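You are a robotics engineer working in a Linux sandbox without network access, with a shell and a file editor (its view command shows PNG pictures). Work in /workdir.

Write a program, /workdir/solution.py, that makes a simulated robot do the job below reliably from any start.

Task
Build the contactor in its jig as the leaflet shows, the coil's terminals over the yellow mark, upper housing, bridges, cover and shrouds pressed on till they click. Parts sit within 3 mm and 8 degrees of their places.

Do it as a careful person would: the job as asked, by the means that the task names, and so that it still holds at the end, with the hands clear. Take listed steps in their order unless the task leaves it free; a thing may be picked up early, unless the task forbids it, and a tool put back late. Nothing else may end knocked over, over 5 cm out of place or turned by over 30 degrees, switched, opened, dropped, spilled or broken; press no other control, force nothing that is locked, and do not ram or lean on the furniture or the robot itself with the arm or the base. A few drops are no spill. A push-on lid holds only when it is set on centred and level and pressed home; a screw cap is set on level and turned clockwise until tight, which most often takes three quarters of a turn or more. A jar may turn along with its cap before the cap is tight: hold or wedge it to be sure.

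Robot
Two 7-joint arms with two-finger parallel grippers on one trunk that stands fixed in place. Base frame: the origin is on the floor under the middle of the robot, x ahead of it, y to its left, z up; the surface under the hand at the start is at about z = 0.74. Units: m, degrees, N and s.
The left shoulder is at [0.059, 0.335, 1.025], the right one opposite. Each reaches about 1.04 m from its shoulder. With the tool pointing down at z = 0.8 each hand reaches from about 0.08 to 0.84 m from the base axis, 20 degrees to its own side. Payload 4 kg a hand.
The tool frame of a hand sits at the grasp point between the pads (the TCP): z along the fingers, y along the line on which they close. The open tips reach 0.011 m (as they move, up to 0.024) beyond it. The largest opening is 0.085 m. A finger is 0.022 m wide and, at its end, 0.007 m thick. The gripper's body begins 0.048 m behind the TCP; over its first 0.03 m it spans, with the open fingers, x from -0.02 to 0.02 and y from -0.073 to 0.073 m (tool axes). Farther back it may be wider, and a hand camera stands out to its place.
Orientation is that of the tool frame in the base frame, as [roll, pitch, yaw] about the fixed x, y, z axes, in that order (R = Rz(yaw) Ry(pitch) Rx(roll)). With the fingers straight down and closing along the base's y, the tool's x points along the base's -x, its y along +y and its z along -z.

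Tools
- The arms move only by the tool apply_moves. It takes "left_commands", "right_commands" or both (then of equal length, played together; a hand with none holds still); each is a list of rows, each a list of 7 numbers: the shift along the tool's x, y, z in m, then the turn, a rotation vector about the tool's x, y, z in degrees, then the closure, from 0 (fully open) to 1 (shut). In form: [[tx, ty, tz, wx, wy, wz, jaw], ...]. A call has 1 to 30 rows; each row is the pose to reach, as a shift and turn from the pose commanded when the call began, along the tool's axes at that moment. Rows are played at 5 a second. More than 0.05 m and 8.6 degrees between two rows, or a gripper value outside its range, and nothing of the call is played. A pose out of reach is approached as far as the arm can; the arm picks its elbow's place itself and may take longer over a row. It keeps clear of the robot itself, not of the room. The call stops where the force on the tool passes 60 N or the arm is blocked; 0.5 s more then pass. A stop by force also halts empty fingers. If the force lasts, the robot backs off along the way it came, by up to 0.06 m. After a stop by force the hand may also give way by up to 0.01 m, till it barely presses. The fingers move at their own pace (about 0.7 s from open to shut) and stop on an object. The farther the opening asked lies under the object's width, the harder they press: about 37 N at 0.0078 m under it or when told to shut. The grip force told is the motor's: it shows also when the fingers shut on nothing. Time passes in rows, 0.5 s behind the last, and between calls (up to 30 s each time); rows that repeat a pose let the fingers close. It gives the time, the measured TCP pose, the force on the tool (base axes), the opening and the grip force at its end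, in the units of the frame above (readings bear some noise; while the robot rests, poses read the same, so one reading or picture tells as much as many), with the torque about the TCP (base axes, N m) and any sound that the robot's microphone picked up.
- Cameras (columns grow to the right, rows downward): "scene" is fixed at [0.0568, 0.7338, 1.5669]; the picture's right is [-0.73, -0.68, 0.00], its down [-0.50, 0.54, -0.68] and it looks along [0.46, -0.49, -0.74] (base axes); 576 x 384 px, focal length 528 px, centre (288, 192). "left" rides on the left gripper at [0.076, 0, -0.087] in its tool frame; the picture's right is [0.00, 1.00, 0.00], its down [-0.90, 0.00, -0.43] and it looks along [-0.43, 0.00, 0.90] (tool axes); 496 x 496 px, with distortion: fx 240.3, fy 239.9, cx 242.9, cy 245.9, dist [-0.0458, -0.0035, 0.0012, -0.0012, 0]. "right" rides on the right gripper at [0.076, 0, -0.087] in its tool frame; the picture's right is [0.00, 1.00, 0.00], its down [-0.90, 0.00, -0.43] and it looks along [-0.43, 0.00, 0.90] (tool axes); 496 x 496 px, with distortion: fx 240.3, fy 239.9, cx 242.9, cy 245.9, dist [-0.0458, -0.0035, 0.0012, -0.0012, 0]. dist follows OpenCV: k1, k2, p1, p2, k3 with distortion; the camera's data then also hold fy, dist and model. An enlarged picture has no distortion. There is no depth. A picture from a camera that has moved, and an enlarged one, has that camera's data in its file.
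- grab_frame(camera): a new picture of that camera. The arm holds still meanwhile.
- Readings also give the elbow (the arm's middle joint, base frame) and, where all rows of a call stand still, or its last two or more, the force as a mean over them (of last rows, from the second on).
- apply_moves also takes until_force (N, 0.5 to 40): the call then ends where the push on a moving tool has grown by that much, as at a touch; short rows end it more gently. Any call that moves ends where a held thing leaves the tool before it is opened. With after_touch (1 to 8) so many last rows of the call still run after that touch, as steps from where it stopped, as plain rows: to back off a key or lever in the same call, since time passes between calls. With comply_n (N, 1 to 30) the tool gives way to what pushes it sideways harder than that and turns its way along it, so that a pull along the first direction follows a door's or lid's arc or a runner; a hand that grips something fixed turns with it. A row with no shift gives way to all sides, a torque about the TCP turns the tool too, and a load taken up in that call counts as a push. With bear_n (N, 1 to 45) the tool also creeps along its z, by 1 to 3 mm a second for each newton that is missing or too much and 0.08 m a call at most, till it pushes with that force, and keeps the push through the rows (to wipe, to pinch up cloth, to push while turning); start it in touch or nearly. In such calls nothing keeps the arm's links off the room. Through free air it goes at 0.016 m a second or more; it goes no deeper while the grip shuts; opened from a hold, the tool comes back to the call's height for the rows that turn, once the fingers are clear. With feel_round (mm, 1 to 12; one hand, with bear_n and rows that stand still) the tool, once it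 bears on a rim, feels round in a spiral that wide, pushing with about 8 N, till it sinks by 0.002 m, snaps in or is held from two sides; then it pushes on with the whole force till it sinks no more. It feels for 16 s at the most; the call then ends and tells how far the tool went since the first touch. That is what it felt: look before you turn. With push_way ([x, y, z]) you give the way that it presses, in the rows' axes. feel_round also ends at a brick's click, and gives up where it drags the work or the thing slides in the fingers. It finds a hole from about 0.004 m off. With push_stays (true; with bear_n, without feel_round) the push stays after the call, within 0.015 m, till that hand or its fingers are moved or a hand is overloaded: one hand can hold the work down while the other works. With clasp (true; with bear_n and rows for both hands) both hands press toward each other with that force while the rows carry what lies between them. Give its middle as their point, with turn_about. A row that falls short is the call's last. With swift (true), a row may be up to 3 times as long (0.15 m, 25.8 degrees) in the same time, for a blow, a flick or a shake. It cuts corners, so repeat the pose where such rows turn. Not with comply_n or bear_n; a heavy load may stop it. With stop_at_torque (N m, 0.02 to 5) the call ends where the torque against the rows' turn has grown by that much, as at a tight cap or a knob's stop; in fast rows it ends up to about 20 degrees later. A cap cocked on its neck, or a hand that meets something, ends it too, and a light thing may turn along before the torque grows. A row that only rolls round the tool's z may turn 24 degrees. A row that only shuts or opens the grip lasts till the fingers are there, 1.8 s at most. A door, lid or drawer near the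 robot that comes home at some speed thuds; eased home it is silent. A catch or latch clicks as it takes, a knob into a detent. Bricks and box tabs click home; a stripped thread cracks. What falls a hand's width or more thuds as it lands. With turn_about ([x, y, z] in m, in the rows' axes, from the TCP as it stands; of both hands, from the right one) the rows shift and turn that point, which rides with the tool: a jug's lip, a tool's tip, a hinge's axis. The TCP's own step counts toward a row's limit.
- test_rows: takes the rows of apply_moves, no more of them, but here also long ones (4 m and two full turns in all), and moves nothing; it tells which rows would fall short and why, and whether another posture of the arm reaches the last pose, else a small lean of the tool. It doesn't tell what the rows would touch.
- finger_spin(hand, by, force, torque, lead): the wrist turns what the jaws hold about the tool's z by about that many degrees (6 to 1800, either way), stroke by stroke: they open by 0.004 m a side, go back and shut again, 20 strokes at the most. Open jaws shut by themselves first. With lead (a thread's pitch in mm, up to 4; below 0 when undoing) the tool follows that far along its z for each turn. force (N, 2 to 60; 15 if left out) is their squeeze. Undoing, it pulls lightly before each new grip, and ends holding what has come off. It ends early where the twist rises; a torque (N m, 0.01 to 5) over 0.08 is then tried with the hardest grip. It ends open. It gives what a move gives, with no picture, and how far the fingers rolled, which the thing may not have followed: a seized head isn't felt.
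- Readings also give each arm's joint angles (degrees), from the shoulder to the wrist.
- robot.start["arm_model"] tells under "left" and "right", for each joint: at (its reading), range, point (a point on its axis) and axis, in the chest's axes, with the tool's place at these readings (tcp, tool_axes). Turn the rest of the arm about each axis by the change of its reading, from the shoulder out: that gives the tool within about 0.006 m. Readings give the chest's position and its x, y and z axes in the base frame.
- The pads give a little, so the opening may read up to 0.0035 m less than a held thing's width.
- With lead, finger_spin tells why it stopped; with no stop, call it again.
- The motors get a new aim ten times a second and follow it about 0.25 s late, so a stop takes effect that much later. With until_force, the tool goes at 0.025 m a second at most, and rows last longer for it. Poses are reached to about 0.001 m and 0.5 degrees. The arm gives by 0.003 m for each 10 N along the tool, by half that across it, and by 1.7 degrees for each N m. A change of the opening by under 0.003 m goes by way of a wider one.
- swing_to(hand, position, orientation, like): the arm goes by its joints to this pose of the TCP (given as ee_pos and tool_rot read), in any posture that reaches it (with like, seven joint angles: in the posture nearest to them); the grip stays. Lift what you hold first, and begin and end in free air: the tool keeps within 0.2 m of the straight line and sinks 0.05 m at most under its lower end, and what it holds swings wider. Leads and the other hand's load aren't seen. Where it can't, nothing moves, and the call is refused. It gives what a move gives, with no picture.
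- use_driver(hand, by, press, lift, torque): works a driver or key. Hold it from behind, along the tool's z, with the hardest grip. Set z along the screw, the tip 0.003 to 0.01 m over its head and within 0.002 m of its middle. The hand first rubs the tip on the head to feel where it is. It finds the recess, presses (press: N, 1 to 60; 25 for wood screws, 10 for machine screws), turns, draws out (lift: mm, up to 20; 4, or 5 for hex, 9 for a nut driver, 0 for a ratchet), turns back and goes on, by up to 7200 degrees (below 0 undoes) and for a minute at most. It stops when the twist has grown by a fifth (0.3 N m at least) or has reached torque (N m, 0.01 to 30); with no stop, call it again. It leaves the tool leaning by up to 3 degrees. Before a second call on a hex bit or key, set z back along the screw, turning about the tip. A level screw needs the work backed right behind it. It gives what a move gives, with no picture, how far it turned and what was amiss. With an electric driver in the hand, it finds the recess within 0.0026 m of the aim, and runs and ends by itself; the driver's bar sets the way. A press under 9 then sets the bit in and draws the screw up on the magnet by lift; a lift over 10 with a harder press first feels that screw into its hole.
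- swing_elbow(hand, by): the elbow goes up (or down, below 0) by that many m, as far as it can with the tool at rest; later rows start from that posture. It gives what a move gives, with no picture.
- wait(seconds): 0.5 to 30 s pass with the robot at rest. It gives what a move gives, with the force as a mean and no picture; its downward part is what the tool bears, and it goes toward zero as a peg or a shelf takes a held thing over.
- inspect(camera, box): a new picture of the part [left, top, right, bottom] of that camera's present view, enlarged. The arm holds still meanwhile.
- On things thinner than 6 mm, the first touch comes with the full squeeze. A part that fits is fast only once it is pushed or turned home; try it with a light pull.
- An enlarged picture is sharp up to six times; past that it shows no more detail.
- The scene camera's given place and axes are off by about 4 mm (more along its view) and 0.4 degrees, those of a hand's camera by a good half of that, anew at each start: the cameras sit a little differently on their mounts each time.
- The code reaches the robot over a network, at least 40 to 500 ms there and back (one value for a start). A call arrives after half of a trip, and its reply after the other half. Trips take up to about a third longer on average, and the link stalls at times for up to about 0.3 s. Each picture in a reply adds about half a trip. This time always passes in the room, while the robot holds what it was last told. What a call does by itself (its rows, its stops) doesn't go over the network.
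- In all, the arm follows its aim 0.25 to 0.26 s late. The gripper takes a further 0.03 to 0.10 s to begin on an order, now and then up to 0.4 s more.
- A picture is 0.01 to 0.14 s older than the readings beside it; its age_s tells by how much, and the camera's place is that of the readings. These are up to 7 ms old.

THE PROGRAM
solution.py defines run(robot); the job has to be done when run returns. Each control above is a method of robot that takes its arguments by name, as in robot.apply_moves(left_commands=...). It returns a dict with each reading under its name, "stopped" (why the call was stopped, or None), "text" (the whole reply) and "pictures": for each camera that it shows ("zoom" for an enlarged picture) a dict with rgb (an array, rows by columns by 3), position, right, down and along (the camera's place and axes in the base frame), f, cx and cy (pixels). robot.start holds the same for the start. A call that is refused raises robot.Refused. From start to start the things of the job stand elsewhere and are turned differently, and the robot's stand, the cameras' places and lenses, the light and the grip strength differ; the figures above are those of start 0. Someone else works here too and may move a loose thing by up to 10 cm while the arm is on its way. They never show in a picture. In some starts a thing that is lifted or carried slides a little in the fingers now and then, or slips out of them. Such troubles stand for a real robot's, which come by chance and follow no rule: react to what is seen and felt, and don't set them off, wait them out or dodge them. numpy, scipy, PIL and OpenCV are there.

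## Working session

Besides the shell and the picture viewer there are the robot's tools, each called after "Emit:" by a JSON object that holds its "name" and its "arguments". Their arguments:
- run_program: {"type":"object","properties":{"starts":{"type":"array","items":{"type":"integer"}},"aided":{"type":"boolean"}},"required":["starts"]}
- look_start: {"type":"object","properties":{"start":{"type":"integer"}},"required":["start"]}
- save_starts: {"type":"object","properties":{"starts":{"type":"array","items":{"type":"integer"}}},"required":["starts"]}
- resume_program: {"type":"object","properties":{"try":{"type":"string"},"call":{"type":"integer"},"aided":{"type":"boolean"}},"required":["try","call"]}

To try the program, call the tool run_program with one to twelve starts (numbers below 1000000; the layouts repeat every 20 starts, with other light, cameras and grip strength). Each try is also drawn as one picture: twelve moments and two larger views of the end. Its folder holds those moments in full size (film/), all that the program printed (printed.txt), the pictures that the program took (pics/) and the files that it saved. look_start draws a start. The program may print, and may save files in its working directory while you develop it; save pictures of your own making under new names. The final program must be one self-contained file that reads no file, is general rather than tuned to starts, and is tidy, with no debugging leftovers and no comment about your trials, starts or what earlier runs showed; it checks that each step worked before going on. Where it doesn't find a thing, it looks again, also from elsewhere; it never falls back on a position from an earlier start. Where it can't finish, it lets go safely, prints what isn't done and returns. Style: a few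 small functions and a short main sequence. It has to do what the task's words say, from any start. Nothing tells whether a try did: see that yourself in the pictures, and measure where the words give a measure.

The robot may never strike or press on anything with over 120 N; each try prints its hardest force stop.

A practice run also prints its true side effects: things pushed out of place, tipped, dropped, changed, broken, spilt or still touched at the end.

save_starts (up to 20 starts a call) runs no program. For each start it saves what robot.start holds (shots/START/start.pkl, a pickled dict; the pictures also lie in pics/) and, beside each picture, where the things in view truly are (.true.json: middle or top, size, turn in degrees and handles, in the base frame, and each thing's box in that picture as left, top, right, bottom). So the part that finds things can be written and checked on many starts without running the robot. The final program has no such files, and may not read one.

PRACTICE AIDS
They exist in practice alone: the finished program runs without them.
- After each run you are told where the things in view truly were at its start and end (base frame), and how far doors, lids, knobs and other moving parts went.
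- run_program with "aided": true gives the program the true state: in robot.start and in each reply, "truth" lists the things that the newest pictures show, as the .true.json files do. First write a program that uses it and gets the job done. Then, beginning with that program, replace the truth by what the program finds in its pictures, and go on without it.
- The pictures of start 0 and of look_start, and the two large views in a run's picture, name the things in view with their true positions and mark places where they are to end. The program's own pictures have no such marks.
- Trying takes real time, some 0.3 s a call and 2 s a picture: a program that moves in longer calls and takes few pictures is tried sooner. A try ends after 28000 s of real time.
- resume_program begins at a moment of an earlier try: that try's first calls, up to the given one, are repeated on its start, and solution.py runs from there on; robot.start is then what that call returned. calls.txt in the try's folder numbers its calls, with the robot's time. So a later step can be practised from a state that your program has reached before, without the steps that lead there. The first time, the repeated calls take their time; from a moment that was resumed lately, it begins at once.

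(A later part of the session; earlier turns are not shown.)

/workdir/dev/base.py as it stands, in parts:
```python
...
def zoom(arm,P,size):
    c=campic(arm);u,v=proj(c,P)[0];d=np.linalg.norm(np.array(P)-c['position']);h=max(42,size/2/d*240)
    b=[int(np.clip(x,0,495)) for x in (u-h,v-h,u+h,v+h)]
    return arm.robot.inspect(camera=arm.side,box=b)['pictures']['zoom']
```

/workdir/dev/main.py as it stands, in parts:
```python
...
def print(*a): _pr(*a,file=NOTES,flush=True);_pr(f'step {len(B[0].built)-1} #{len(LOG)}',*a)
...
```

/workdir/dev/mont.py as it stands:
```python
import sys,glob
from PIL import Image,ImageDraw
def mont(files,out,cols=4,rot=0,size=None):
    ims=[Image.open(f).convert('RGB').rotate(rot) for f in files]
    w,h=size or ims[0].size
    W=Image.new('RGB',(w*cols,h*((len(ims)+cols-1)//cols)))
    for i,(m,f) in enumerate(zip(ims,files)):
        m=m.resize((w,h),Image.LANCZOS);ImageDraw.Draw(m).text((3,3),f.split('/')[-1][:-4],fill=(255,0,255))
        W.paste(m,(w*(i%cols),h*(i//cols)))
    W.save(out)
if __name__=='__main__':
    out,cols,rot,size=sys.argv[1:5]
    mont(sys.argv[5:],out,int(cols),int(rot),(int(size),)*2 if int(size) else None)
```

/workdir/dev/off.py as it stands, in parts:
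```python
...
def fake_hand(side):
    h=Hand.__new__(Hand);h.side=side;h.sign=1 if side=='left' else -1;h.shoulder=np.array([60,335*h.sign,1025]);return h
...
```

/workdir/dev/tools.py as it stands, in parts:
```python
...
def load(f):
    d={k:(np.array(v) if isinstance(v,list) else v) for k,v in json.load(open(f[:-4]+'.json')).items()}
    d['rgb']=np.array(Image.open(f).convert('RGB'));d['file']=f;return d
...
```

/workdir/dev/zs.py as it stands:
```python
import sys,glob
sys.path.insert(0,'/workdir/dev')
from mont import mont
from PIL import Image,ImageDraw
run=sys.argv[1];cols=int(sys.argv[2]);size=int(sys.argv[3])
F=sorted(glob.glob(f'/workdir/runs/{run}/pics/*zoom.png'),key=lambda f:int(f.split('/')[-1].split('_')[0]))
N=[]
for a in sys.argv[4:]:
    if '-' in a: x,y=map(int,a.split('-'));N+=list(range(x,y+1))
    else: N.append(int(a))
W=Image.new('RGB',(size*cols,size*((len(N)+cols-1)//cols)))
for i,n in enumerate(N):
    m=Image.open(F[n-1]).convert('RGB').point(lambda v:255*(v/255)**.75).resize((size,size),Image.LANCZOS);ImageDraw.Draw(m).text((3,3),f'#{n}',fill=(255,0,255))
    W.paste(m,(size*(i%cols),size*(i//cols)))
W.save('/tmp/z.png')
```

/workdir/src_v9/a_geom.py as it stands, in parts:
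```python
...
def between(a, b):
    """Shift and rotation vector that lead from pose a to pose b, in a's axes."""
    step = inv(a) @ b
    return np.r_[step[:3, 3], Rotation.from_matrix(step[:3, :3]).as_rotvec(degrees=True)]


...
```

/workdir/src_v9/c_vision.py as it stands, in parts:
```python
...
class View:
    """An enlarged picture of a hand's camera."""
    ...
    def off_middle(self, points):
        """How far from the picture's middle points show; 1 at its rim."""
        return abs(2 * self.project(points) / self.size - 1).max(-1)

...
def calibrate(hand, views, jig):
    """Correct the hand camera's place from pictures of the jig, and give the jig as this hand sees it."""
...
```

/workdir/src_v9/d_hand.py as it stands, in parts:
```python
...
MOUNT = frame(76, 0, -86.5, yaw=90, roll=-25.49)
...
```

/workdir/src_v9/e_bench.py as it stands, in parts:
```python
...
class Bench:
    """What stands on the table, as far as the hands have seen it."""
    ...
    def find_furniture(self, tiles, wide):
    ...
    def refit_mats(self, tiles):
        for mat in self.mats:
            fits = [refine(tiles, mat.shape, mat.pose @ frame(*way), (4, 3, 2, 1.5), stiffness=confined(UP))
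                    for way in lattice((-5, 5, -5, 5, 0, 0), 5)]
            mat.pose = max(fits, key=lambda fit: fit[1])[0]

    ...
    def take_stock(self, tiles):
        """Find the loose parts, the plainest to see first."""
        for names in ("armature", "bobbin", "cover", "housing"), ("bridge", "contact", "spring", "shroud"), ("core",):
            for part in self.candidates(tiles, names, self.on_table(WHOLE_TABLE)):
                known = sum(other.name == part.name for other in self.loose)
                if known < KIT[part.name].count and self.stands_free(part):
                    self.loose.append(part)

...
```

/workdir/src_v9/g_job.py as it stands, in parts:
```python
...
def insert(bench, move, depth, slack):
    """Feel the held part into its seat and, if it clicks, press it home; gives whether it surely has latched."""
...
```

```bash
cd /workdir; cat src/c_vision.py; sed -n 1,181p src/b_shapes.py | head -200; python dev/zs.py 035_start310 10 150 85-154
```

```text
# ------------------------------------------------------------------ vision

BINS = 12
MARGIN = 40
CLOSE = (3, 2.2, 1.6, 1.2, 0.9, 0.7, 0.6)
FREE = np.diag([0.3, 0.3, 0.3, 0.05, 0.05, 0.05])


class View:
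    """An enlarged picture of a hand's camera."""

    def __init__(self, hand, picture):
        self.hand, self.tool, self.rgb = hand, hand.pose, picture["rgb"]
        self.f, self.centre = picture["f"], np.array([picture["cx"], picture["cy"]])
        self.size = np.array(self.rgb.shape[1::-1])

    @property
    def camera(self):
        return self.tool @ self.hand.mount

    def pixels(self, points):
        """Where points given in the camera's axes show."""
        return self.centre + self.f * points[..., :2] / np.maximum(points[..., 2:], 1)

    def project(self, points):
        return self.pixels(carry(inv(self.camera), points))

    def off_middle(self, points):
        """How far from the picture's middle points show; 1 at its rim."""
        return abs(2 * self.project(points) / self.size - 1).max(-1)

    def screened(self, points, screens):
        """Which points lie behind the screens, given as (boxes, pose)."""
        behind = np.zeros(len(points), bool)
        for boxes, pose in screens:
            local = carry(inv(pose), np.vstack([points[~behind], self.camera[:3, 3]]))
            behind[~behind] = hidden(local[:-1], local[-1], boxes)
        return behind

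    def painted_over(self, patches):
        """A copy in which the patches, each given by its corners, are filled in from their surroundings."""
        view, mask = copy(self), np.zeros(self.rgb.shape[:2], np.uint8)
        for corners in patches:
            cv2.fillConvexPoly(mask, cv2.convexHull(np.int32(self.project(corners))), 1)
        view.rgb = cv2.inpaint(self.rgb, mask, 2, cv2.INPAINT_TELEA)
        return view

    @lru_cache(16)
    def blurred(self, sigma):
        return cv2.GaussianBlur(np.sqrt(self.rgb / np.float32(255) + 0.01), (0, 0), sigma)

    def colours(self):
        """A mask for each of the COLOURS."""
        red, green, blue = np.moveaxis(np.log((cv2.blur(self.rgb, (3, 3)) + 8.0) / (self.hand.white + 8)), 2, 0)
        hue = np.degrees(np.arctan2(green - blue, red - green))
        tone = np.dstack([hue, np.hypot(green - blue, red - green), green])
        return [cv2.inRange(tone, span[::2], span[1::2]) / np.float32(255) for span in COLOURS.values()]

    @lru_cache(48)
    def cues(self, cell):
        """Coarse maps, so many pixels to a cell, of edges in BINS directions and of colours."""
        sigma = max(0.7, cell / 4)
        gx, gy = (cv2.Scharr(self.blurred(sigma), -1, *way, scale=sigma / 32) for way in ((1, 0), (0, 1)))
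        power, cos, sin = (part.sum(2) for part in (gx * gx + gy * gy, gy * gy - gx * gx, -2 * gx * gy))
        ways = [np.maximum(cos * np.cos(a) + sin * np.sin(a), 0) ** 2 / (power + 0.014 ** 2) ** 2
                for a in np.linspace(0, 2 * np.pi, BINS, endpoint=False, dtype=np.float32)]
        maps = np.array([cv2.resize(m, None, fx=1 / cell, fy=1 / cell, interpolation=cv2.INTER_AREA)
                         for m in ways + self.colours()])
        maps[:BINS] -= maps[:BINS].mean(0)
        maps = np.array([cv2.GaussianBlur(cv2.dilate(m, np.ones((3, 3))), (0, 0), 0.8) for m in maps])
        maps[BINS:] = 2 * maps[BINS:] - 2
        return np.pad(np.int8(maps * 60), [(0, 0)] + 2 * [(2 * MARGIN,) * 2])

    def rate(self, shape, poses, shifts, grain):
        """How well the shape matches at each pose, moved by each shift, to within about the grain."""
        to_camera = inv(self.camera)
        local = to_camera @ poses
        middle = carry(local[0], [shape.middle])
        cell = max(2, round(grain * self.f / max(middle[0, 2], 50)))
        maps = self.cues(cell)
        sight = ((inv(local)[:, :3, 3] - shape.middle) @ SIGHTS.T).argmax(1)
        edges, faces = (sample[sight] for sample in shape.samples)
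        at = self.pixels(carry(local, np.hstack([shape.edges[edges], shape.faces[faces]])))
        way = self.pixels(carry(local, shape.edges[edges] + shape.along[edges])) - at[:, :edges.shape[1]]
        bins = np.rint(np.arctan2(way[..., 1], way[..., 0]) * BINS / np.pi) % BINS
        layer = np.hstack([bins, BINS + shape.paint[faces]])
        at = np.clip((at + 0.5) // cell + 2 * MARGIN, MARGIN, np.array(maps.shape[:0:-1]) - MARGIN - 1)
        moved = np.rint((self.pixels(middle + shifts @ to_camera[:3, :3].T) - self.pixels(middle)) / cell)
        index = (layer * maps[0].size + at @ [1, maps.shape[2]]).astype(int)
        offset = (np.clip(moved, -MARGIN, MARGIN) @ [1, maps.shape[2]]).astype(int)
        return np.array([maps.take(row[:, None] + offset).sum(0, np.int16) for row in index]) / (60 * edges.shape[1])

    def edge_near(self, at, normal, reach):
        """Offset along each normal of the best edge within reach (in pixels), and its strength from 0 to 1."""
        sigma = max(0.8, round(reach / 4) / 2)
        steps, pitch = np.linspace(-reach, reach, 25, retstep=True)
        lines = at[:, None] + steps[:, None] * normal[:, None]
        aside = 2.5 * sigma * normal[:, None, ::-1] * [1, -1]
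        profile = sum(cv2.remap(self.blurred(sigma), np.float32(lines + k * aside), None, cv2.INTER_LINEAR,
                                borderMode=cv2.BORDER_REPLICATE) for k in (-1, 0, 1))
        slope = norm(profile[:, 2:] - profile[:, :-2], axis=2) * sigma / (6 * pitch)
        before, here, after = slope[:, :-2], slope[:, 1:-1], slope[:, 2:]
        peak = here * ((here > before) & (here >= after))
        offset = steps[2:-2] + pitch * np.clip((before - after) / (2 * (before - 2 * here + after) - 1e-9), -0.5, 0.5)
        best = np.arange(len(at)), (peak / (peak + 0.03) * np.exp(-1.5 * (steps[2:-2] / reach) ** 2)).argmax(1)
        return offset[best], peak[best] ** 2 / (peak[best] ** 2 + 0.012 ** 2)

    def terms(self, shape, pose, reach, screens=()):
        """Rows for each edge point that shows: its miss, its weight, and how it follows the shape and the camera."""
        local = inv(self.camera) @ pose
        points, along = carry(local, shape.edges), shape.along @ local[:3, :3].T
        at, plane = self.pixels(points), np.cross(unit(points), along)
        shown = (norm(plane, axis=1) > 0.3) & (at > 3).all(1) & (at < self.size - 4).all(1)
        shown[shown] = ~self.screened(carry(pose, shape.edges[shown]), [(shape.boxes, pose), *screens])
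        if shown.sum() < 5:
            return np.zeros((0, 14))
        points, at, plane = points[shown], at[shown], unit(plane[shown])
        offset, weight = self.edge_near(at, unit(plane[:, :2]), reach * self.f / points[:, 2].mean())
        miss = offset * norm(plane[:, :2], axis=1) * points[:, 2] / self.f
        push = plane @ local[:3, :3]
        return np.c_[miss, weight, push, np.radians(np.cross(shape.edges[shown] - shape.middle, push)),
                     -plane, np.radians(np.cross(plane, points))]


def solve(terms, reach, stiffness):
    """The step that best removes the misses, caring little for those that do not agree."""
    miss, slopes, step = terms[:, 0], terms[:, 2:2 + len(stiffness)], np.zeros(len(stiffness))
    for _ in range(5):
        weighted = slopes.T * terms[:, 1] / (1 + ((miss - slopes @ step) / (0.3 * reach)) ** 2)
        step = np.linalg.solve(weighted @ slopes + stiffness, weighted @ miss)
    return step


def nudged(shape, pose, step):
    """The pose after a step about the shape's middle."""
    return pose @ frame(*shape.middle) @ twist(step) @ frame(*-shape.middle)


def refine(views, shape, pose, reaches=CLOSE, screens=(), stiffness=FREE):
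    """The pose near by that fits the pictures best, and the share of the shape's edges that are then found."""
    for reach in reaches:
        terms = np.vstack([view.terms(shape, pose, reach, screens) for view in views])
        pose = nudged(shape, pose, solve(terms, reach, stiffness))
    return pose, terms[:, 1] @ np.exp(-(2 * terms[:, 0] / reach) ** 2) / (len(terms) + 5)


def confined(way):
    """A stiffness that allows no shift along a direction, and no turn but about it."""
    across = np.outer(way, way)
    return FREE + 1e6 * np.block([[across, 0 * across], [0 * across, np.eye(3) - across]])


@cache
def attitudes(shape, tilt, grain, tipped=False):
    """Poses of the shape standing on the origin: upright or, if tipped, on any face; tilted by up to so much."""
    step = min(24, np.degrees(3.5 * grain / shape.radius))
    poses = [frame(yaw=yaw) for yaw in np.arange(0, 360 / shape.turns, step / 1.5)]
    faces = shape.ups if tipped else UP[None]
    for up in [*faces[faces[:, 2] < 1], *sphere(step)[1:]]:
        if angle(faces, up).min() <= tilt + 0.1 and bearing(up) % 360 < 360 / shape.turns:
            poses += [frame(yaw=yaw) @ raised(up) for yaw in np.arange(0, 360, step)]
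    poses = np.array(poses)
    poses[:, :2, 3] = -carry(poses, [shape.middle])[:, 0, :2]
    poses[:, 2, 3] = -carry(poses, shape.corners)[..., 2].min(1)
    return poses


def best_poses(views, shape, poses, shifts, grain, count=1):
    """The shifted poses that match the pictures best, as (score, pose), no two turned alike."""
    scores = sum(view.rate(shape, poses, shifts, grain) for view in views) / len(views)
    tops, found = scores.max(1), []
    for _ in range(count):
        k = tops.argmax()
        found.append((tops[k], shifted(poses[k], shifts[scores[k].argmax()])))
        tops[np.einsum("nij,ij->n", poses[:, :3, :3], poses[k, :3, :3]) > 2.7] = -1
    return found


def judged(views, name, pose, reaches=CLOSE, screens=(), stiffness=FREE):
    """The thing that fits the pictures near a pose, scored by its edges and colours."""
    shape = SHAPES[name]
    pose, share = refine(views, shape, pose, reaches, screens, stiffness)
    match = np.mean([view.rate(shape, pose[None], np.zeros((1, 3)), reaches[-1]) for view in views])
    return Thing(name, pose, (share + match) / 2)


def ranked(things):
    return sorted(things, key=lambda thing: -thing.score)


def scan_large(views, name, turns, places, grain):
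    """Likely poses of something that spans several pictures, given its turns and places 25 mm apart."""
    shifts = lattice((-10, 10, -10, 10, 0, 0), grain)
    found = []
    for place in places:
        near = sorted(views, key=lambda view: view.off_middle([place]))[:4]
        (score, pose), = best_poses(near, SHAPES[name], frame(*place) @ turns, shifts, grain)
        found.append(Thing(name, pose, score))
    return ranked(found)


def scan(tiles, name, places, tilt, tipped, count, screens=()):
    """Likely poses of a part in pictures from high up, given places 40 mm apart."""
    def search(place, views, turns, heights, count):
        shifts = lattice((-19.5, 19.5, -19.5, 19.5, *heights), (2.8, 2.8, 8))
        return best_poses(views, shape, frame(*place) @ turns, shifts, 1.4, count)

    shape, cells = SHAPES[name], []
    upright, tilted = attitudes(shape, 0, 1.6, tipped), attitudes(shape, tilt, 1.6, tipped)
    aside = np.array([tile.off_middle(places) + tile.screened(places, screens) for tile in tiles]).T
    for place, off in zip(places, aside):
        views = [tiles[k] for k in np.argsort(off)[:2] if off[k] < max(0.9, off.min() + 0.01)]
        if off.min() < 1:
            cells.append((search(place, views[:1], upright, (4, 4), 1)[0][0], place, views))
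    cells.sort(key=lambda cell: -cell[0])
    return ranked(judged(views, name, pose, CLOSE[:5]) for _, place, views in cells[:count]
                  for _, pose in search(place, views, tilted, (0, 8), 3))


def laid_flat(shape, pose, floor):
    """The pose turned onto its nearest face and set on a floor."""
    up = pose[2, :3]
    level = nudged(shape, pose, [0, 0, 0, *turning(shape.ups[(shape.ups @ up).argmax()], up)])
    return shifted(level, UP * (floor - carry(level, shape.corners)[:, 2].min()))


def polished(views, thing, ways, stiffness=FREE):
    """The best of the fits that begin a step aside, since close edges are easily taken for each other."""
    return ranked([thing] + [judged(views, thing.name, shifted(thing.pose, way), CLOSE[3:], stiffness=stiffness)
                             for way in ways])[0]


def sharpened(views, thing):
    """The best fit within 3 mm and 8 degrees, found by trying all."""
    turns = np.array([nudged(thing.shape, thing.pose, [0, 0, 0, *turn]) for turn in lattice((-8, 8, -8, 8, -2, 2), 2)])
    (_, pose), = best_poses(views, thing.shape, turns, lattice((-3, 3) * 3, 1), 0.6)
    return ranked([thing, judged(views, thing.name, pose, CLOSE[3:])])[0]


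def right_way_round(views, bobbin):
    """The bobbin as it is or turned half round, whichever has its terminals where the pictures show yellow."""
    def yellow(pose):
        points = carry(pose, lattice((-12, 12, -27, -18, 27, 27), 1))
        return sum(cv2.remap(mask, np.float32([view.project(points)]), None, cv2.INTER_LINEAR).sum()
                   for view, mask in zip(views, masks))

    masks = [view.colours()[list(COLOURS).index("yellow")] for view in views]
    note("yellow", yellow(bobbin.pose), yellow(bobbin.pose @ frame(yaw=180)))
    return judged(views, "bobbin", max((bobbin.pose, bobbin.pose @ frame(yaw=180)), key=yellow), CLOSE[3:])


def floor_under(part, mats):
    """The height of the floor that a part would lie flat on; None at a mat's edge, where it may lean."""
    def on_mat(points):
        return max(mat.depth_of(points * [1, 1, 0] + (TABLE + 4) * UP).max() for mat in mats)

    pose = laid_flat(part.shape, part.pose, TABLE)
    edges = carry(pose, part.shape.edges)
    if on_mat(carry(pose, [part.shape.mass_centre])) > 2:
        return TABLE + 8
    return TABLE if on_mat(edges[edges[:, 2] < TABLE + 8]) < -1 else None


def pin_down(views, part, tilt, mats, twins):
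    """A part that is known to within about 10 mm, measured from close pictures; it is none of its twins."""
    name, shape, foot = part.name, part.shape, carry(part.pose, part.shape.corners)[:, 2].min()
    low, high = (foot - 22, foot + 12) if foot > TABLE + 20 else (TABLE - 1, TABLE + 9 + 8 * part.tipped)
    grain = max(1.0, shape.radius / 30)
    turns = frame(*part.middle[:2], (low + high) / 2) @ attitudes(shape, tilt, grain, part.tipped)
    shifts = lattice((-11, 11, -11, 11, (low - high) / 2, (high - low) / 2), 2 * grain)
    for twin in twins:
        shifts = shifts[norm(shifts + [*part.middle[:2], (low + high) / 2] - twin.middle * [1, 1, 0]
                             - twin.pose[2, 3] * UP, axis=1) > 9]
    starts = best_poses(views, shape, turns, shifts, grain, 6)
    best = ranked(judged(views, name, pose) for _, pose in starts)[0]
    if name == "bobbin":
        best = right_way_round(views, best)
    best = polished(views, sharpened(views, best), 1.5 * sphere(60))
    floor = floor_under(best, mats)
    flat = [laid_flat(shape, best.pose, height) for height in ([floor] if floor else [TABLE, TABLE + 8])]
    flat = ranked(judged(views, name, pose, stiffness=confined(pose[2, :3])) for pose in flat)[0]
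    flat = polished(views, flat, lattice((-1.2, 1.2, -1.2, 1.2, 0, 0), 1.2), confined(flat.pose[2, :3]))
    note("flat", floor, flat.score, best.score)
    return flat if flat.score > best.score - (0.1 if floor else 0) else best


def loose_terms(view, shape, pose):
    """Terms for a pose that may be 10 mm off, by way of the pose that fits this view alone."""
    (_, own), = best_poses([view], shape, pose[None], lattice((-12, 12, -12, 12, 0, 0), 1), 1.5)
    own = refine([view], shape, own, CLOSE[:5])[0]
    terms = view.terms(shape, own, 1)
    terms[:, 0] += terms[:, 2:8] @ between(pose @ frame(*shape.middle), own @ frame(*shape.middle))
    return terms


def calibrate(hand, views, jig):
    """Correct the hand camera's place from pictures of the jig, and give the jig as this hand sees it."""
    pose = laid_flat(jig.shape, jig.pose, TABLE)
    for reach in (6, 4, 2, 1.5, 1, 1, 0.7, 0.7):
        terms = [loose_terms(view, jig.shape, pose) if reach > 3 else view.terms(jig.shape, pose, reach)
                 for view in views]
        step = solve(np.vstack(terms), reach, block_diag(confined(UP), FREE))
        pose, hand.mount = nudged(jig.shape, pose, step[:6]), hand.mount @ twist(step[6:])
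    return judged(views, jig.name, pose, CLOSE[-2:], stiffness=confined(UP))


# ------------------------------------------------------------------ models

SIGHTS = sphere(14)
COLOURS = {  # hue, saturation and brightness, each from and to, as against the table
    "black": (-180, 180, 0, 0.45, -9, -0.6), "grey": (-180, 180, 0, 0.45, -9, -0.3),
    "steel": (-180, 180, 0, 0.4, -9, 9), "white": (-180, 180, 0, 0.3, -0.7, 9),
    "blue": (-150, -95, 0.3, 9, -9, 9), "red": (-25, 22, 0.45, 9, -9, 9), "yellow": (60, 100, 0.5, 9, -9, 9),
    "copper": (20, 66, 0.25, 9, -9, 9), "brass": (50, 100, 0.25, 9, -9, 9)}


def both(box):
    """A box and its mirror images in x and y."""
    x0, x1, y0, y1, z0, z1 = box
    return sorted({(*x, *y, z0, z1) for x in ((x0, x1), (-x1, -x0)) for y in ((y0, y1), (-y1, -y0))})


def poles(box):
    """A box at each of the three poles."""
    x0, x1, y0, y1, z0, z1 = box
    return [(x0, x1, y0 + y, y1 + y, z0, z1) for y in (-17, 0, 17)]


def spaced(low, high, step):
    return np.linspace(low, high, 2 * max(1, round((high - low) / step)) + 1)[1::2]


def box_edges(box, step):
    """Points along a box's edges, each with the edge's direction."""
    for axis in np.flatnonzero(box[:, 1] > box[:, 0]):
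        spans = [np.unique(span) for span in box]
        spans[axis] = spaced(*box[axis], step)
        yield from ((*point, *np.eye(3)[axis]) for point in product(*spans))


def ring_edges(x, y, z, radius, step):
    for a in spaced(0, 2 * np.pi, min(0.6, step / radius)):
        yield x + radius * np.cos(a), y + radius * np.sin(a), z, -np.sin(a), np.cos(a), 0


def box_faces(box, step):
    """Points just outside a box's faces, each with the axis that its face looks along."""
    for axis, side in product(range(3), range(2)):
        spans = [spaced(*span, step) for span in box]
        spans[axis] = [box[axis, side] + 0.2 * side - 0.1]
        if np.delete(np.ptp(box, axis=1), axis).all():
            yield from product(*spans, [axis])


def painted(groups):
    return [(list(COLOURS).index(colour), np.reshape(box, (3, 2)).astype(float))
            for colour, boxes in groups.items() for box in boxes]


class Shape:
    """Solid boxes and flat marks by colour, and level rings (x, y, z, radius). Its foot is at z = 0.

    It looks the same so many turns round; the hull is what a hand must keep clear of.
    """

    def __init__(self, solids, marks=None, rings=(), step=1.5, turns=2, hull=None):
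        solids, marks = painted(solids), painted(marks or {})
        self.turns = turns
        self.boxes = np.array([box for _, box in solids] or [np.zeros((3, 2))])
        self.hull = self.boxes if hull is None else np.reshape(hull, (-1, 3, 2)).astype(float)
        self.corners = np.vstack([lattice(box, 1e4) for box in self.hull])
        self.bounds = np.c_[self.corners.min(0), self.corners.max(0)]
        self.middle = self.bounds.mean(1)
        self.radius = norm(self.corners - self.middle, axis=1).max()
        self.mass_centre = np.average(self.hull.mean(2), 0, np.ptp(self.hull, axis=2).prod(1) + 1e-9)
        edges = np.array([edge for _, box in solids + marks for edge in box_edges(box, step)])
        a, b = (np.roll(edges[:, 3:], k, 1) * 0.05 for k in (1, 2))
        filled = sum(depth_in(edges[:, :3] + d, self.boxes) > 0 for d in (a + b, a - b, b - a, -a - b))
        edges = np.array([*edges[np.isin(filled, (0, 1, 3))], *(e for r in rings for e in ring_edges(*r, step))])
        self.edges, self.along = edges[:, :3], edges[:, 3:]
        faces = np.array([(*point, colour) for colour, box in solids + marks for point in box_faces(box, 2 * step)])
        for colour, box in marks:
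            faces[depth_in(faces[:, :3], box[None]) > -0.35, 4] = colour
        self.faces, (self.facing, self.paint) = faces[:, :3], faces[:, 3:].T.astype(int)

    def height(self, ups):
        """How high the centre of mass is when the shape stands on a floor with these directions up."""
        return -(unit(ups) @ (self.corners - self.mass_centre).T).min(-1)

    @cached_property
    def ups(self):
        """The directions that point up when the shape lies at rest; a ring has no upside down."""
        ups = np.unique(0.0 - ConvexHull(self.corners).equations[:, :3].round(4), axis=0)
        steady = self.height(ups[:, None] + 0.05 * sphere(50)).min(1) > self.height(ups) - 0.01
        return ups[steady & ((ups[:, 2] > -1) | (self.turns <= 2))]

    @cached_property
    def samples(self):
        """For each of the SIGHTS, some edge points and some face points of each colour that show from there."""
        def some(weights, count):
            return np.searchsorted(np.cumsum(weights), spaced(0, weights.sum(), weights.sum() / count))

        edges, faces = [], []
        for sight in SIGHTS:
            eye = self.middle + sight * (200 + 2 * self.radius)
            edges.append(some(~hidden(self.edges, eye, self.boxes) & (abs(self.along @ sight) < 0.9), 67))
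            shown = ~hidden(self.faces, eye, self.boxes) * (sight[self.facing] ** 2 + 0.001)
            faces.append(some(shown / np.sqrt(np.bincount(self.paint, shown) + 1)[self.paint], 29))
        return np.array(edges), np.array(faces)


STAND = {"steel": [(-79, 79, -54.4, 54.4, -10, 0)],
         "white": both((-44.1, 44.1, 28.5, 37.7, 0, 5.9)) + both((44.5, 53.5, -28.2, 28.2, 0, 5.9))}
LOWER = {"black": [(-43.9, 43.9, -27.8, 27.8, 0, 4)] + both((27, 43.9, -27.8, 27.8, 0, 45.6))
         + both((27, 39.6, -24, 24, 45.6, 49.3)) + both((-27, 27, 8.8, 11, 0, 8.8))
         + both((-27, 27, 24.5, 27.8, 0, 13.6))}
SHAPES = {
    "leaflet": Shape({"white": [(-210, 210, 0, 308, -3, 0)]},
                     {"white": [(x, x + 100, y, y + 89, 0.1, 0.1) for x in (-200, -100, 0, 100) for y in (10, 99, 188)],
                      "black": [(123, 178, 22, 78, 0.1, 0.1), (25, 75, 25, 75, 0.1, 0.1)]},
                     step=9, turns=1, hull=[(-210, 210, 0, 308, -130, 0)]),
    "mat": Shape({"blue": [(-120, 120, -140, 140, 0, 8)]}, {"white": [(-60, 60, -136, -125, 8.1, 8.1)]},
                 step=6, turns=1),
    "base": Shape({**STAND, **LOWER}, {"yellow": [(-42.1, 42.1, -52.1, -42.1, 0.1, 0.1),
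                                                  (-20.2, 20.2, -27.8, -24.5, 13.7, 13.7)]}, step=2.5, turns=1),
    "core": Shape({"grey": [(-25.8, 25.8, -6.7, 6.7, 0, 9.1), (-6.7, 6.7, -6.7, 6.7, 9, 29.5)]
                   + both((19.2, 25.8, -6.7, 6.7, 9, 29.5))},
                  {"steel": [(-5.5, 5.5, -5.5, 5.5, 29.7, 29.7)] + both((20.6, 24.4, -5.5, 5.5, 29.7, 29.7))
                   + both((6.9, 19, -5.7, 5.7, 9.2, 9.2))}),
    "bobbin": Shape({"blue": [(-17.9, 17.9, -21, 21, 0, 3)] + both((7.7, 17.9, -7.7, 7.7, 26.8, 29.8))
                     + both((-17.9, 17.9, 7.7, 21, 26.8, 29.8)) + both((13.6, 16.9, -3.8, 3.8, 29.8, 31.9))
                     + both((-3.8, 3.8, 13.6, 16.9, 29.8, 31.9)),
                     "copper": [(-17.2, 17.2, -16.9, 16.9, 3, 26.8)],
                     "yellow": [(-13.2, 13.2, -23.1, -16.9, 19.6, 28.4)]}, turns=1),
    "spring": Shape({}, {"steel": both((8, 8.4, 8, 8.4, 11.4, 11.4))},
                    [(0, 0, z, radius) for z in (0.8, 11.2) for radius in (10.9, 12.4)], turns=12,
                    hull=[(-12.4, 12.4, -5, 5, 0, 12), (-5, 5, -12.4, 12.4, 0, 12), (-9, 9, -9, 9, 0, 12)]),
    "armature": Shape({"grey": [(-25.6, 25.6, -6.5, 6.5, 18, 26.6), (-6.5, 6.5, -6.5, 6.5, 0.3, 18.1)]
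                       + both((19.6, 25.6, -6.5, 6.5, 0.3, 18.1)),
                       "red": [(-8, 8, -22.4, 22.4, 26.6, 31.6)] + poles((-4.5, 4.5, -4.8, 4.8, 31.6, 45.3))
                       + poles((-1.6, 1.6, -1.6, 1.6, 45.3, 52.3))}),
    "housing": Shape({"grey": both((5.8, 44, -24.3, 24.3, 0, 30.6)) + both((-44, 44, 24.3, 28, 0, 30.6))
                      + both((7.3, 44, 7, 10, 30.6, 35.8)) + both((-29.5, 29.5, 24.3, 28, 30.6, 37.2))
                      + both((-22.4, 22.4, 23.8, 25.4, 37.2, 41.2)) + both((41.4, 44, 24.3, 28, 30.6, 35.9))
                      + both((8.1, 11.3, -24.3, 24.3, 30.6, 33.4)) + both((42.7, 44, -24.3, 24.3, 30.6, 33.4))},
                     {"steel": both((-31.2, 31.2, 28.1, 28.1, 6, 22.3))}, step=2.5),
    "contact": Shape({"brass": [(-6.8, 6.8, -5.9, 5.9, 0, 14.4)], "copper": [(6.8, 23.2, -4.3, 4.3, 0, 2.4)]},
                     {"black": [(-6.9, -6.9, -3.9, 3.9, 3.7, 10.6)]},
                     [(0, 0, 14.6, 2.6), (19.2, 0, 3.9, 3.1)], step=1, turns=1),
    "bridge": Shape({"white": both((2.6, 6, -2.6, 2.6, 0, 13.2)) + both((-6, 6, 2.6, 6, 0, 13.2)),
                     "copper": both((6, 19.5, -4.3, 4.3, 1.4, 3.6))}, step=1),
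    "cover": Shape({"black": [(-26.3, 26.3, -27.8, 27.8, 0, 21.8)]},
                   {"red": [(-5.1, 5.1, -8.1, 8.1, 21.9, 21.9)],
                    "black": poles((18.2, 22, -5, 5, 21.9, 21.9)) + poles((-22, -18.2, -5, 5, 21.9, 21.9))}),
    "shroud": Shape({"white": [(-8, 8, -27.9, 27.9, 18.4, 22.7)] + both((-5, 5, 25, 27.3, 0, 18.4))},
                    rings=[(0, y, 22.8, 3.3) for y in (-17, 0, 17)]),
}


class Thing:
    """A shape at a pose."""

    def __init__(self, name, pose, score=0, tipped=False):
        self.name, self.shape, self.pose, self.score = name, SHAPES[name], pose, score
        self.tipped, self.failures, self.step = tipped, 0, None

    @property
    def middle(self):
        return carry(self.pose, [self.shape.middle])[0]

    @property
    def column(self):
        """Points above and below the middle, whose height is unsure from afar."""
        return self.middle + np.outer([-18, -9, 0, 9, 18], UP)

    @property
    def tilt(self):
        return angle(self.pose[:3, 2], UP)

    def depth_of(self, points):
        """How deep points lie in the box round the thing."""
        return depth_in(carry(inv(self.pose), points), self.shape.bounds[None])

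    def hull_depth_of(self, points):
        return depth_in(carry(inv(self.pose), points), self.shape.hull)
```

View /tmp/z.png

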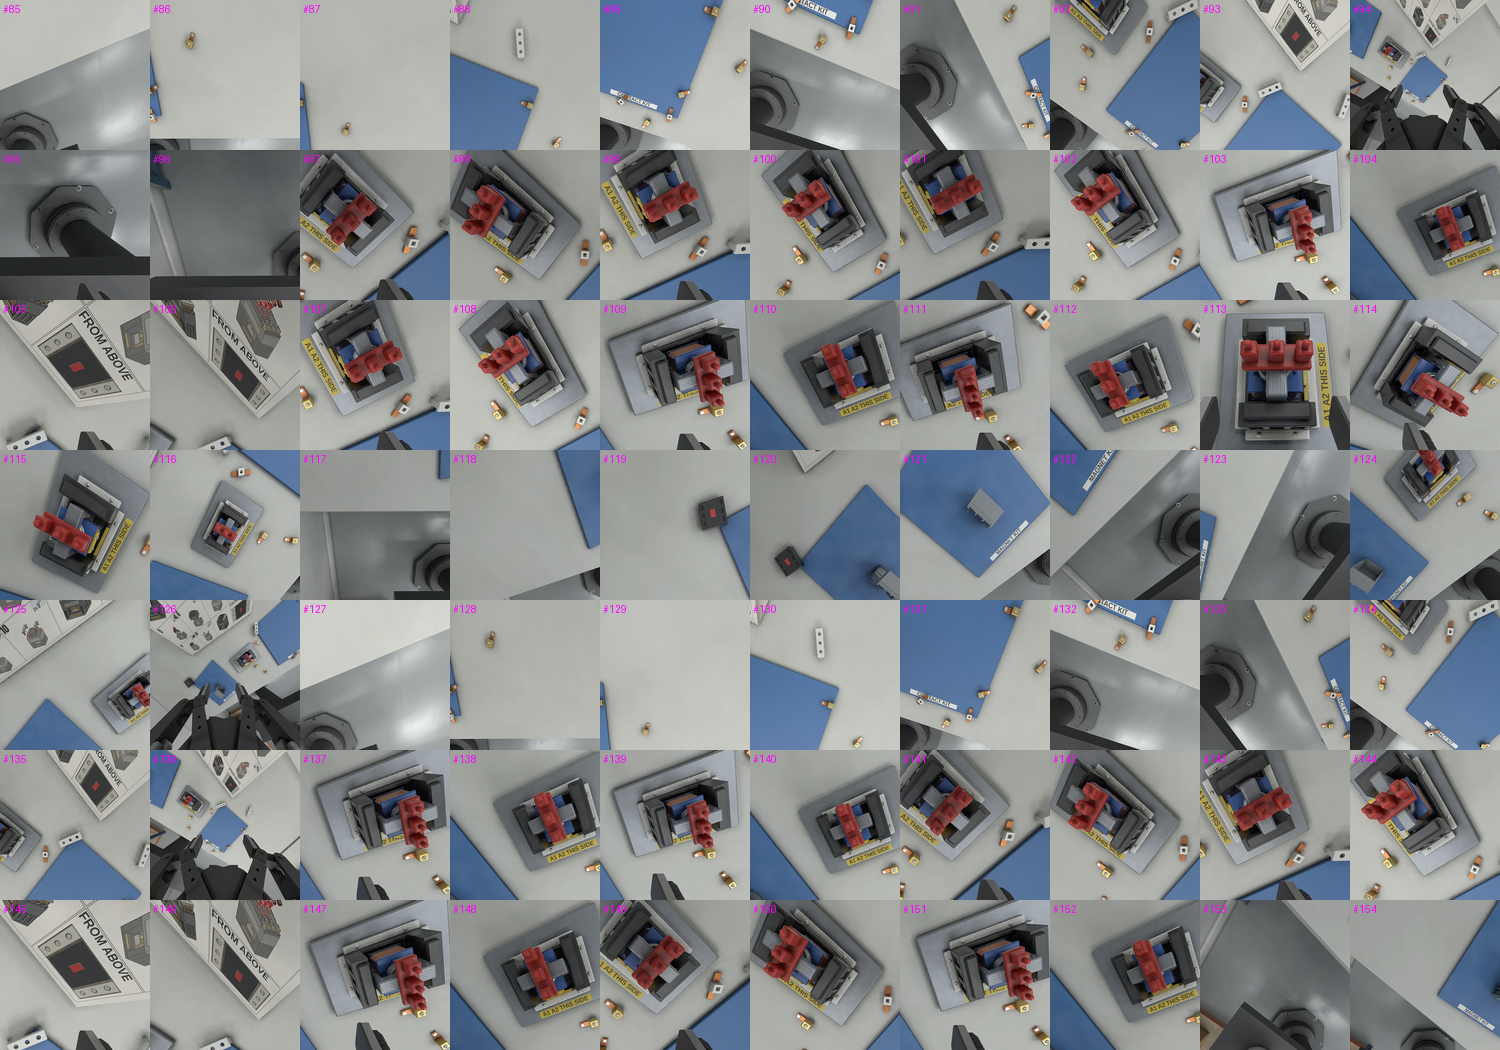

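```bash
cd /workdir; python dev/zs.py 035_start310 8 190 61-84 155-186; cat dev/tools.py | head -40; ls runs/035_start310/pics | sed -n 1,30p; cat runs/035_start310/pics/$(ls runs/035_start310/pics | grep zoom.json | head -1); cat dev/t_search.py
```

```text
import json,glob,numpy as np,cv2,sys
from PIL import Image
from scipy.spatial.transform import Rotation as Rot
def load(f):
    d={k:(np.array(v) if isinstance(v,list) else v) for k,v in json.load(open(f[:-4]+'.json')).items()}
    d['rgb']=np.array(Image.open(f).convert('RGB'));d['file']=f;return d
def rpy(r): return Rot.from_euler('xyz',r,degrees=True).as_matrix()
def proj(pic,P):
    P=np.asarray(P)-pic['position'];z=P@pic['along'];x=P@pic['right']/z;y=P@pic['down']/z
    return np.stack([pic['cx']+pic['f']*x,pic['cy']+pic['f']*y],-1)
def rect(pic,o,u,v,hu,hv,s=8,grid=10,gamma=0.6):
    """plane through o (m) with axes u (right), v (up); half sizes in mm; s px/mm"""
    a=(np.arange(int(2*hu*s))+.5)/s-hu;b=hv-(np.arange(int(2*hv*s))+.5)/s
    P=np.array(o)+(a[None,:,None]*np.array(u)+b[:,None,None]*np.array(v))/1000
    q=proj(pic,P).astype(np.float32);im=cv2.remap(pic['rgb'],q[...,0],q[...,1],cv2.INTER_CUBIC)
    im=(255*(im/255.)**gamma).astype(np.uint8)
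    for t in range(-int(hu//grid)*grid,int(hu)+1,grid):
        x=int((t+hu)*s);cv2.putText(im,str(t),(x+1,10),0,0.35,(255,0,255),1)
        for w in range(-int(hv//grid)*grid,int(hv)+1,grid):
            y=int((hv-w)*s);cv2.drawMarker(im,(x,y),(0,255,0),0,5);cv2.putText(im,str(w),(1,y-1),0,0.35,(255,0,255),1)
    return im
def save(ims,f='pics/m.png',cols=None):
    cols=cols or len(ims);h=max(i.shape[0] for i in ims);w=max(i.shape[1] for i in ims)
    W=np.zeros((h*((len(ims)+cols-1)//cols),w*cols,3),np.uint8)
    for k,i in enumerate(ims): W[h*(k//cols):h*(k//cols)+i.shape[0],w*(k%cols):w*(k%cols)+i.shape[1]]=i
    Image.fromarray(W).save(f)
000_left.json
000_left.png
000_right.json
000_right.png
000_scene.json
000_scene.png
006_zoom.json
006_zoom.png
008_zoom.json
008_zoom.png
010_zoom.json
010_zoom.png
013_zoom.json
013_zoom.png
015_zoom.json
015_zoom.png
017_zoom.json
017_zoom.png
020_zoom.json
020_zoom.png
022_zoom.json
022_zoom.png
024_zoom.json
024_zoom.png
025_zoom.json
025_zoom.png
030_zoom.json
030_zoom.png
032_zoom.json
032_zoom.png
{"position": [0.3714, 0.5042, 1.141], "right": [-0.867, -0.4982, 0.0033], "down": [-0.449, 0.7843, 0.4281], "along": [-0.2158, 0.3697, -0.9038], "f": 506.2, "cx": 248.9, "cy": 465.9, "age_s": 0.039}import sys;sys.path.insert(0,'/workdir/dev')
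from off import *
from multiprocessing import Pool
cv2.setNumThreads(1)
def job(run):
    R=Run(run);first=R.lines('== 0')[0][0];out=[]
    tiles=[R[n] for n in range(1,21)];tiles=[t for t in tiles if t.f>300]
    for t in tiles: t.hand.mount=R.mount[t.hand.side]
    for name in (sys.argv[1].split(',') if sys.argv[1]!='all' else KIT):
        B=fake_bench(R,first+1);B.misses=[];true=[p for p in B.loose if p.name==name];B.loose=[p for p in B.loose if p.name!=name]
        if len(true)>1: B.loose+=true[1:];true=true[:1]
        t0=time.time();tried=[]
        for p in B.candidates(tiles,[name],B.on_table(WHOLE_TABLE),True):
            if len(tried)<5 and B.stands_free(p) and all(norm(p.middle-q.middle)>12 for q in tried): tried.append(p)
        def tag(p):
            if norm((p.middle-true[0].middle)[:2])<14: return 'TRUE'
            s=min((carry(inv(m.pose),[p.middle])[0] for m in B.mats),key=norm)
            if abs(s[0])<66 and abs(s[1]+130)<14: return 'label'
            if abs(max(abs(s[0])-120,abs(s[1])-140))<12: return 'edge'
            return '(%d,%d)'%tuple(p.middle[:2])
        out.append(f'{name:9}{run:12} '+'  '.join(f'{tag(p)}:{p.score:.2f}/{p.tilt:.0f}' for p in tried)+f'  {time.time()-t0:.0f}s')
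    return out
runs=sys.argv[2:]
with Pool(2) as P: print('\n'.join(sorted(sum(P.map(job,runs,1),[]))))
```

View /tmp/z.png

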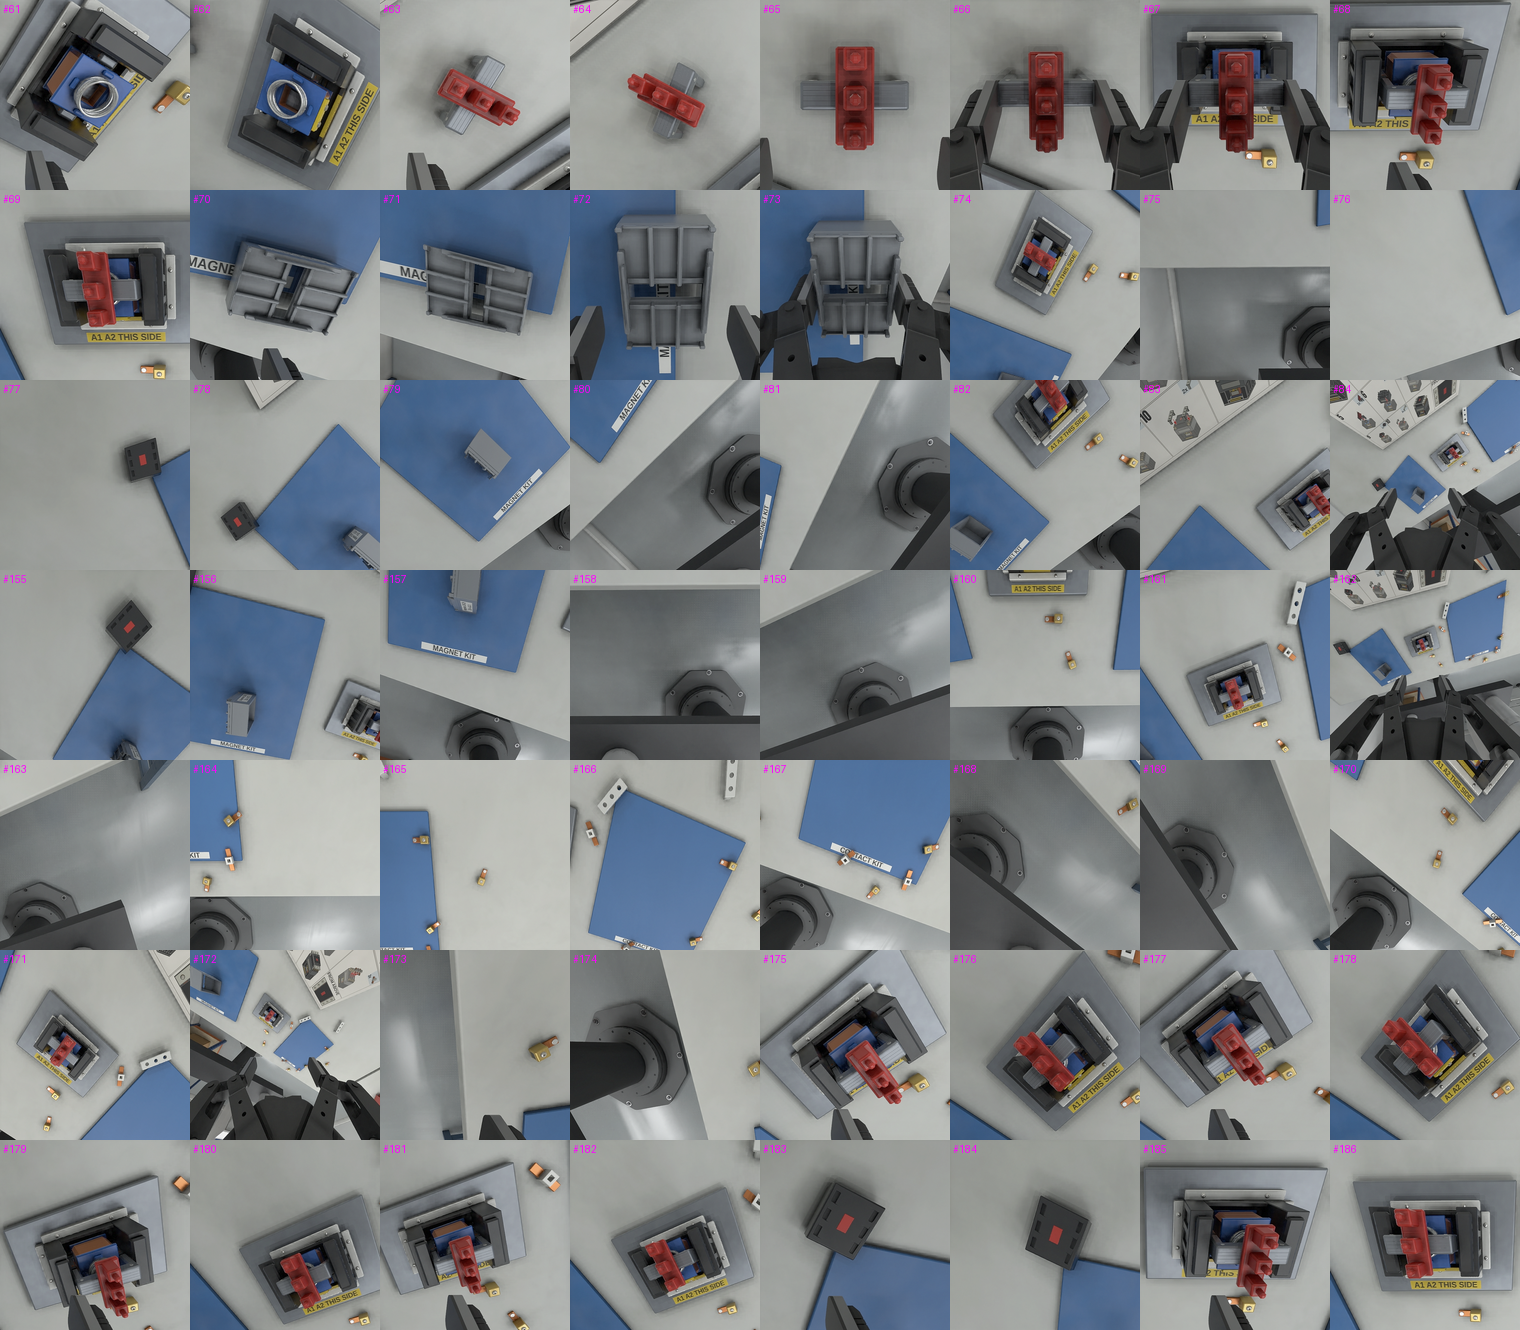

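```bash
cd /workdir; cat > dev/fin.py <<'E'
"""offline harness for runs of the final build (no log): poses from the pictures' own data"""
import sys;sys.path.insert(0,'/workdir/dev')
from off import *
class Fin:
    def __init__(s,run):
        s.dir='/workdir/runs/'+run;s.F=sorted(glob.glob(s.dir+'/pics/*zoom.png'),key=lambda f:int(f.split('/')[-1].split('_')[0]))
        s.h={}
        for side in ('left','right'):
            h=fake_hand(side);p=tools.load(s.dir+f'/pics/000_{side}.png')['rgb'].reshape(-1,3);h.white=np.median(p[p[:,1]>=np.percentile(p[:,1],60)],axis=0);h.mount=MOUNT;s.h[side]=h
    def view(s,n,side):
        p=tools.load(s.F[n-1]);C=np.eye(4);C[:3,:3]=Rotation.from_matrix(np.c_[p['right'],p['down'],p['along']]).as_matrix();C[:3,3]=p['position']*1000
        h=s.h[side];h.pose=C@inv(MOUNT);v=View(h,p);v.n=n;return v
    def survey(s,n):
        return [s.view(n+k,'left') for k in range(9)]+[s.view(n+10+k,'right') for k in range(9)],[s.view(n+9,'left'),s.view(n+19,'right')]
    def bench(s):
        B=Bench.__new__(Bench);B.hands=list(s.h.values());B.leaflet,B.mats,B.built,B.loose,B.misses=None,[],[],[],[]
        tiles,wide=s.survey(1);B.find_furniture(tiles,wide)
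        for side,n in (('right',21),('left',29)):
            h=s.h[side];jig=B.built[0];V=[t for t in tiles if t.hand is h and t.off_middle([jig.middle])<.9]+[s.view(n+k,side) for k in range(8)]
            B.built[0]=calibrate(h,V,jig);print(side,between(MOUNT,h.mount),B.built[0])
        B.refit_mats(tiles);B.take_stock(tiles);return B
E
grep -n "^import\|^from" src/a_geom.py
cat > /tmp/t1.py <<'E'
import sys;sys.path.insert(0,'/workdir/dev')
from fin import *
R=Fin('035_start310');B=R.bench();print(B.loose,B.mats,B.leaflet)
pickle.dump(dict(mount={k:h.mount for k,h in R.h.items()},things=[[(t.name,t.pose,t.score) for t in L] for L in ([B.leaflet]+B.mats,B.built,B.loose)]),open('/tmp/b310.pkl','wb'))
E
time python /tmp/t1.py; python dev/zs.py 035_start310 6 250 187-216; grep -h "close <housing" runs/03[0-3]*/notes.txt runs/02[5-9]*/notes.txt | awk '{print $13}' | sort | tr '\n' ' '
```

```text
6:from collections import Counter, namedtuple
7:from contextlib import suppress
8:from copy import copy
9:from functools import cache, cached_property, lru_cache
10:from itertools import product
12:import cv2
13:import numpy as np
14:from numpy.linalg import inv, norm
15:from scipy.linalg import block_diag
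16:from scipy.ndimage import maximum_filter1d
17:from scipy.spatial import ConvexHull
18:from scipy.spatial.transform import Rotation
right [-0.96 -0.21 -0.36  0.13  0.05 -0.02] <base 0.61 (639.0 24.7 769.6) yaw -89.9 tilt 0.0>
left [-0.34 -1.86 -0.34  0.06 -0.26  0.3 ] <base 0.62 (639.2 24.2 769.6) yaw -90.0 tilt 0.0>
[<cover 0.66 (755.9 432.5 755.2) yaw 84.4 tilt 6.7>, <housing 0.61 (489.2 220.1 765.4) yaw 97.5 tilt 3.3>, <armature 0.60 (757.4 17.1 766.6) yaw -66.8 tilt 1.6>, <bobbin 0.52 (630.2 151.0 763.0) yaw 64.2 tilt 1.9>, <shroud 0.77 (730.8 -112.3 751.3) yaw 61.9 tilt 1.6>, <bridge 0.76 (470.6 -333.6 753.0) yaw 7.1 tilt 6.1>, <bridge 0.74 (666.1 -86.1 745.1) yaw -144.4 tilt 0.6>, <spring 0.72 (551.1 278.4 755.9) yaw 15.3 tilt 3.0>, <shroud 0.71 (820.0 -280.8 754.5) yaw -66.1 tilt 4.2>, <contact 0.66 (537.0 -349.4 753.3) yaw -57.5 tilt 2.5>, <contact 0.66 (486.1 -33.8 748.0) yaw 22.2 tilt 2.6>, <contact 0.66 (424.9 -279.6 747.4) yaw 158.7 tilt 1.6>, <bridge 0.66 (466.0 -207.4 754.7) yaw -34.2 tilt 26.8>, <contact 0.65 (639.4 -452.1 746.9) yaw -20.0 tilt 3.2>, <contact 0.64 (550.9 -0.7 747.6) yaw 87.9 tilt 4.3>, <contact 0.57 (705.1 -339.6 753.3) yaw 88.9 tilt 83.0>, <core 0.63 (462.7 92.0 755.0) yaw 142.2 tilt 1.0>] [<mat 0.45 (609.3 -235.1 744.0) yaw -90.0 tilt 0.0>, <mat 0.36 (614.3 286.1 744.0) yaw -82.2 tilt 0.0>] <leaflet 0.44 (974.2 46.5 842.0) yaw -98.2 tilt 60.5>
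-0.04 -0.19 0.51 0.52 0.52 0.53 0.53 0.53 0.53 0.54 0.54 0.54 0.55 0.55 0.55 0.55 0.56 0.56 0.57 0.57 0.57 0.57 0.58 0.58 0.58 0.58 0.59 0.59 0.59 0.59 0.60 0.60 0.61 
real	1m4.719s
user	1m11.651s
sys	0m0.847s
```

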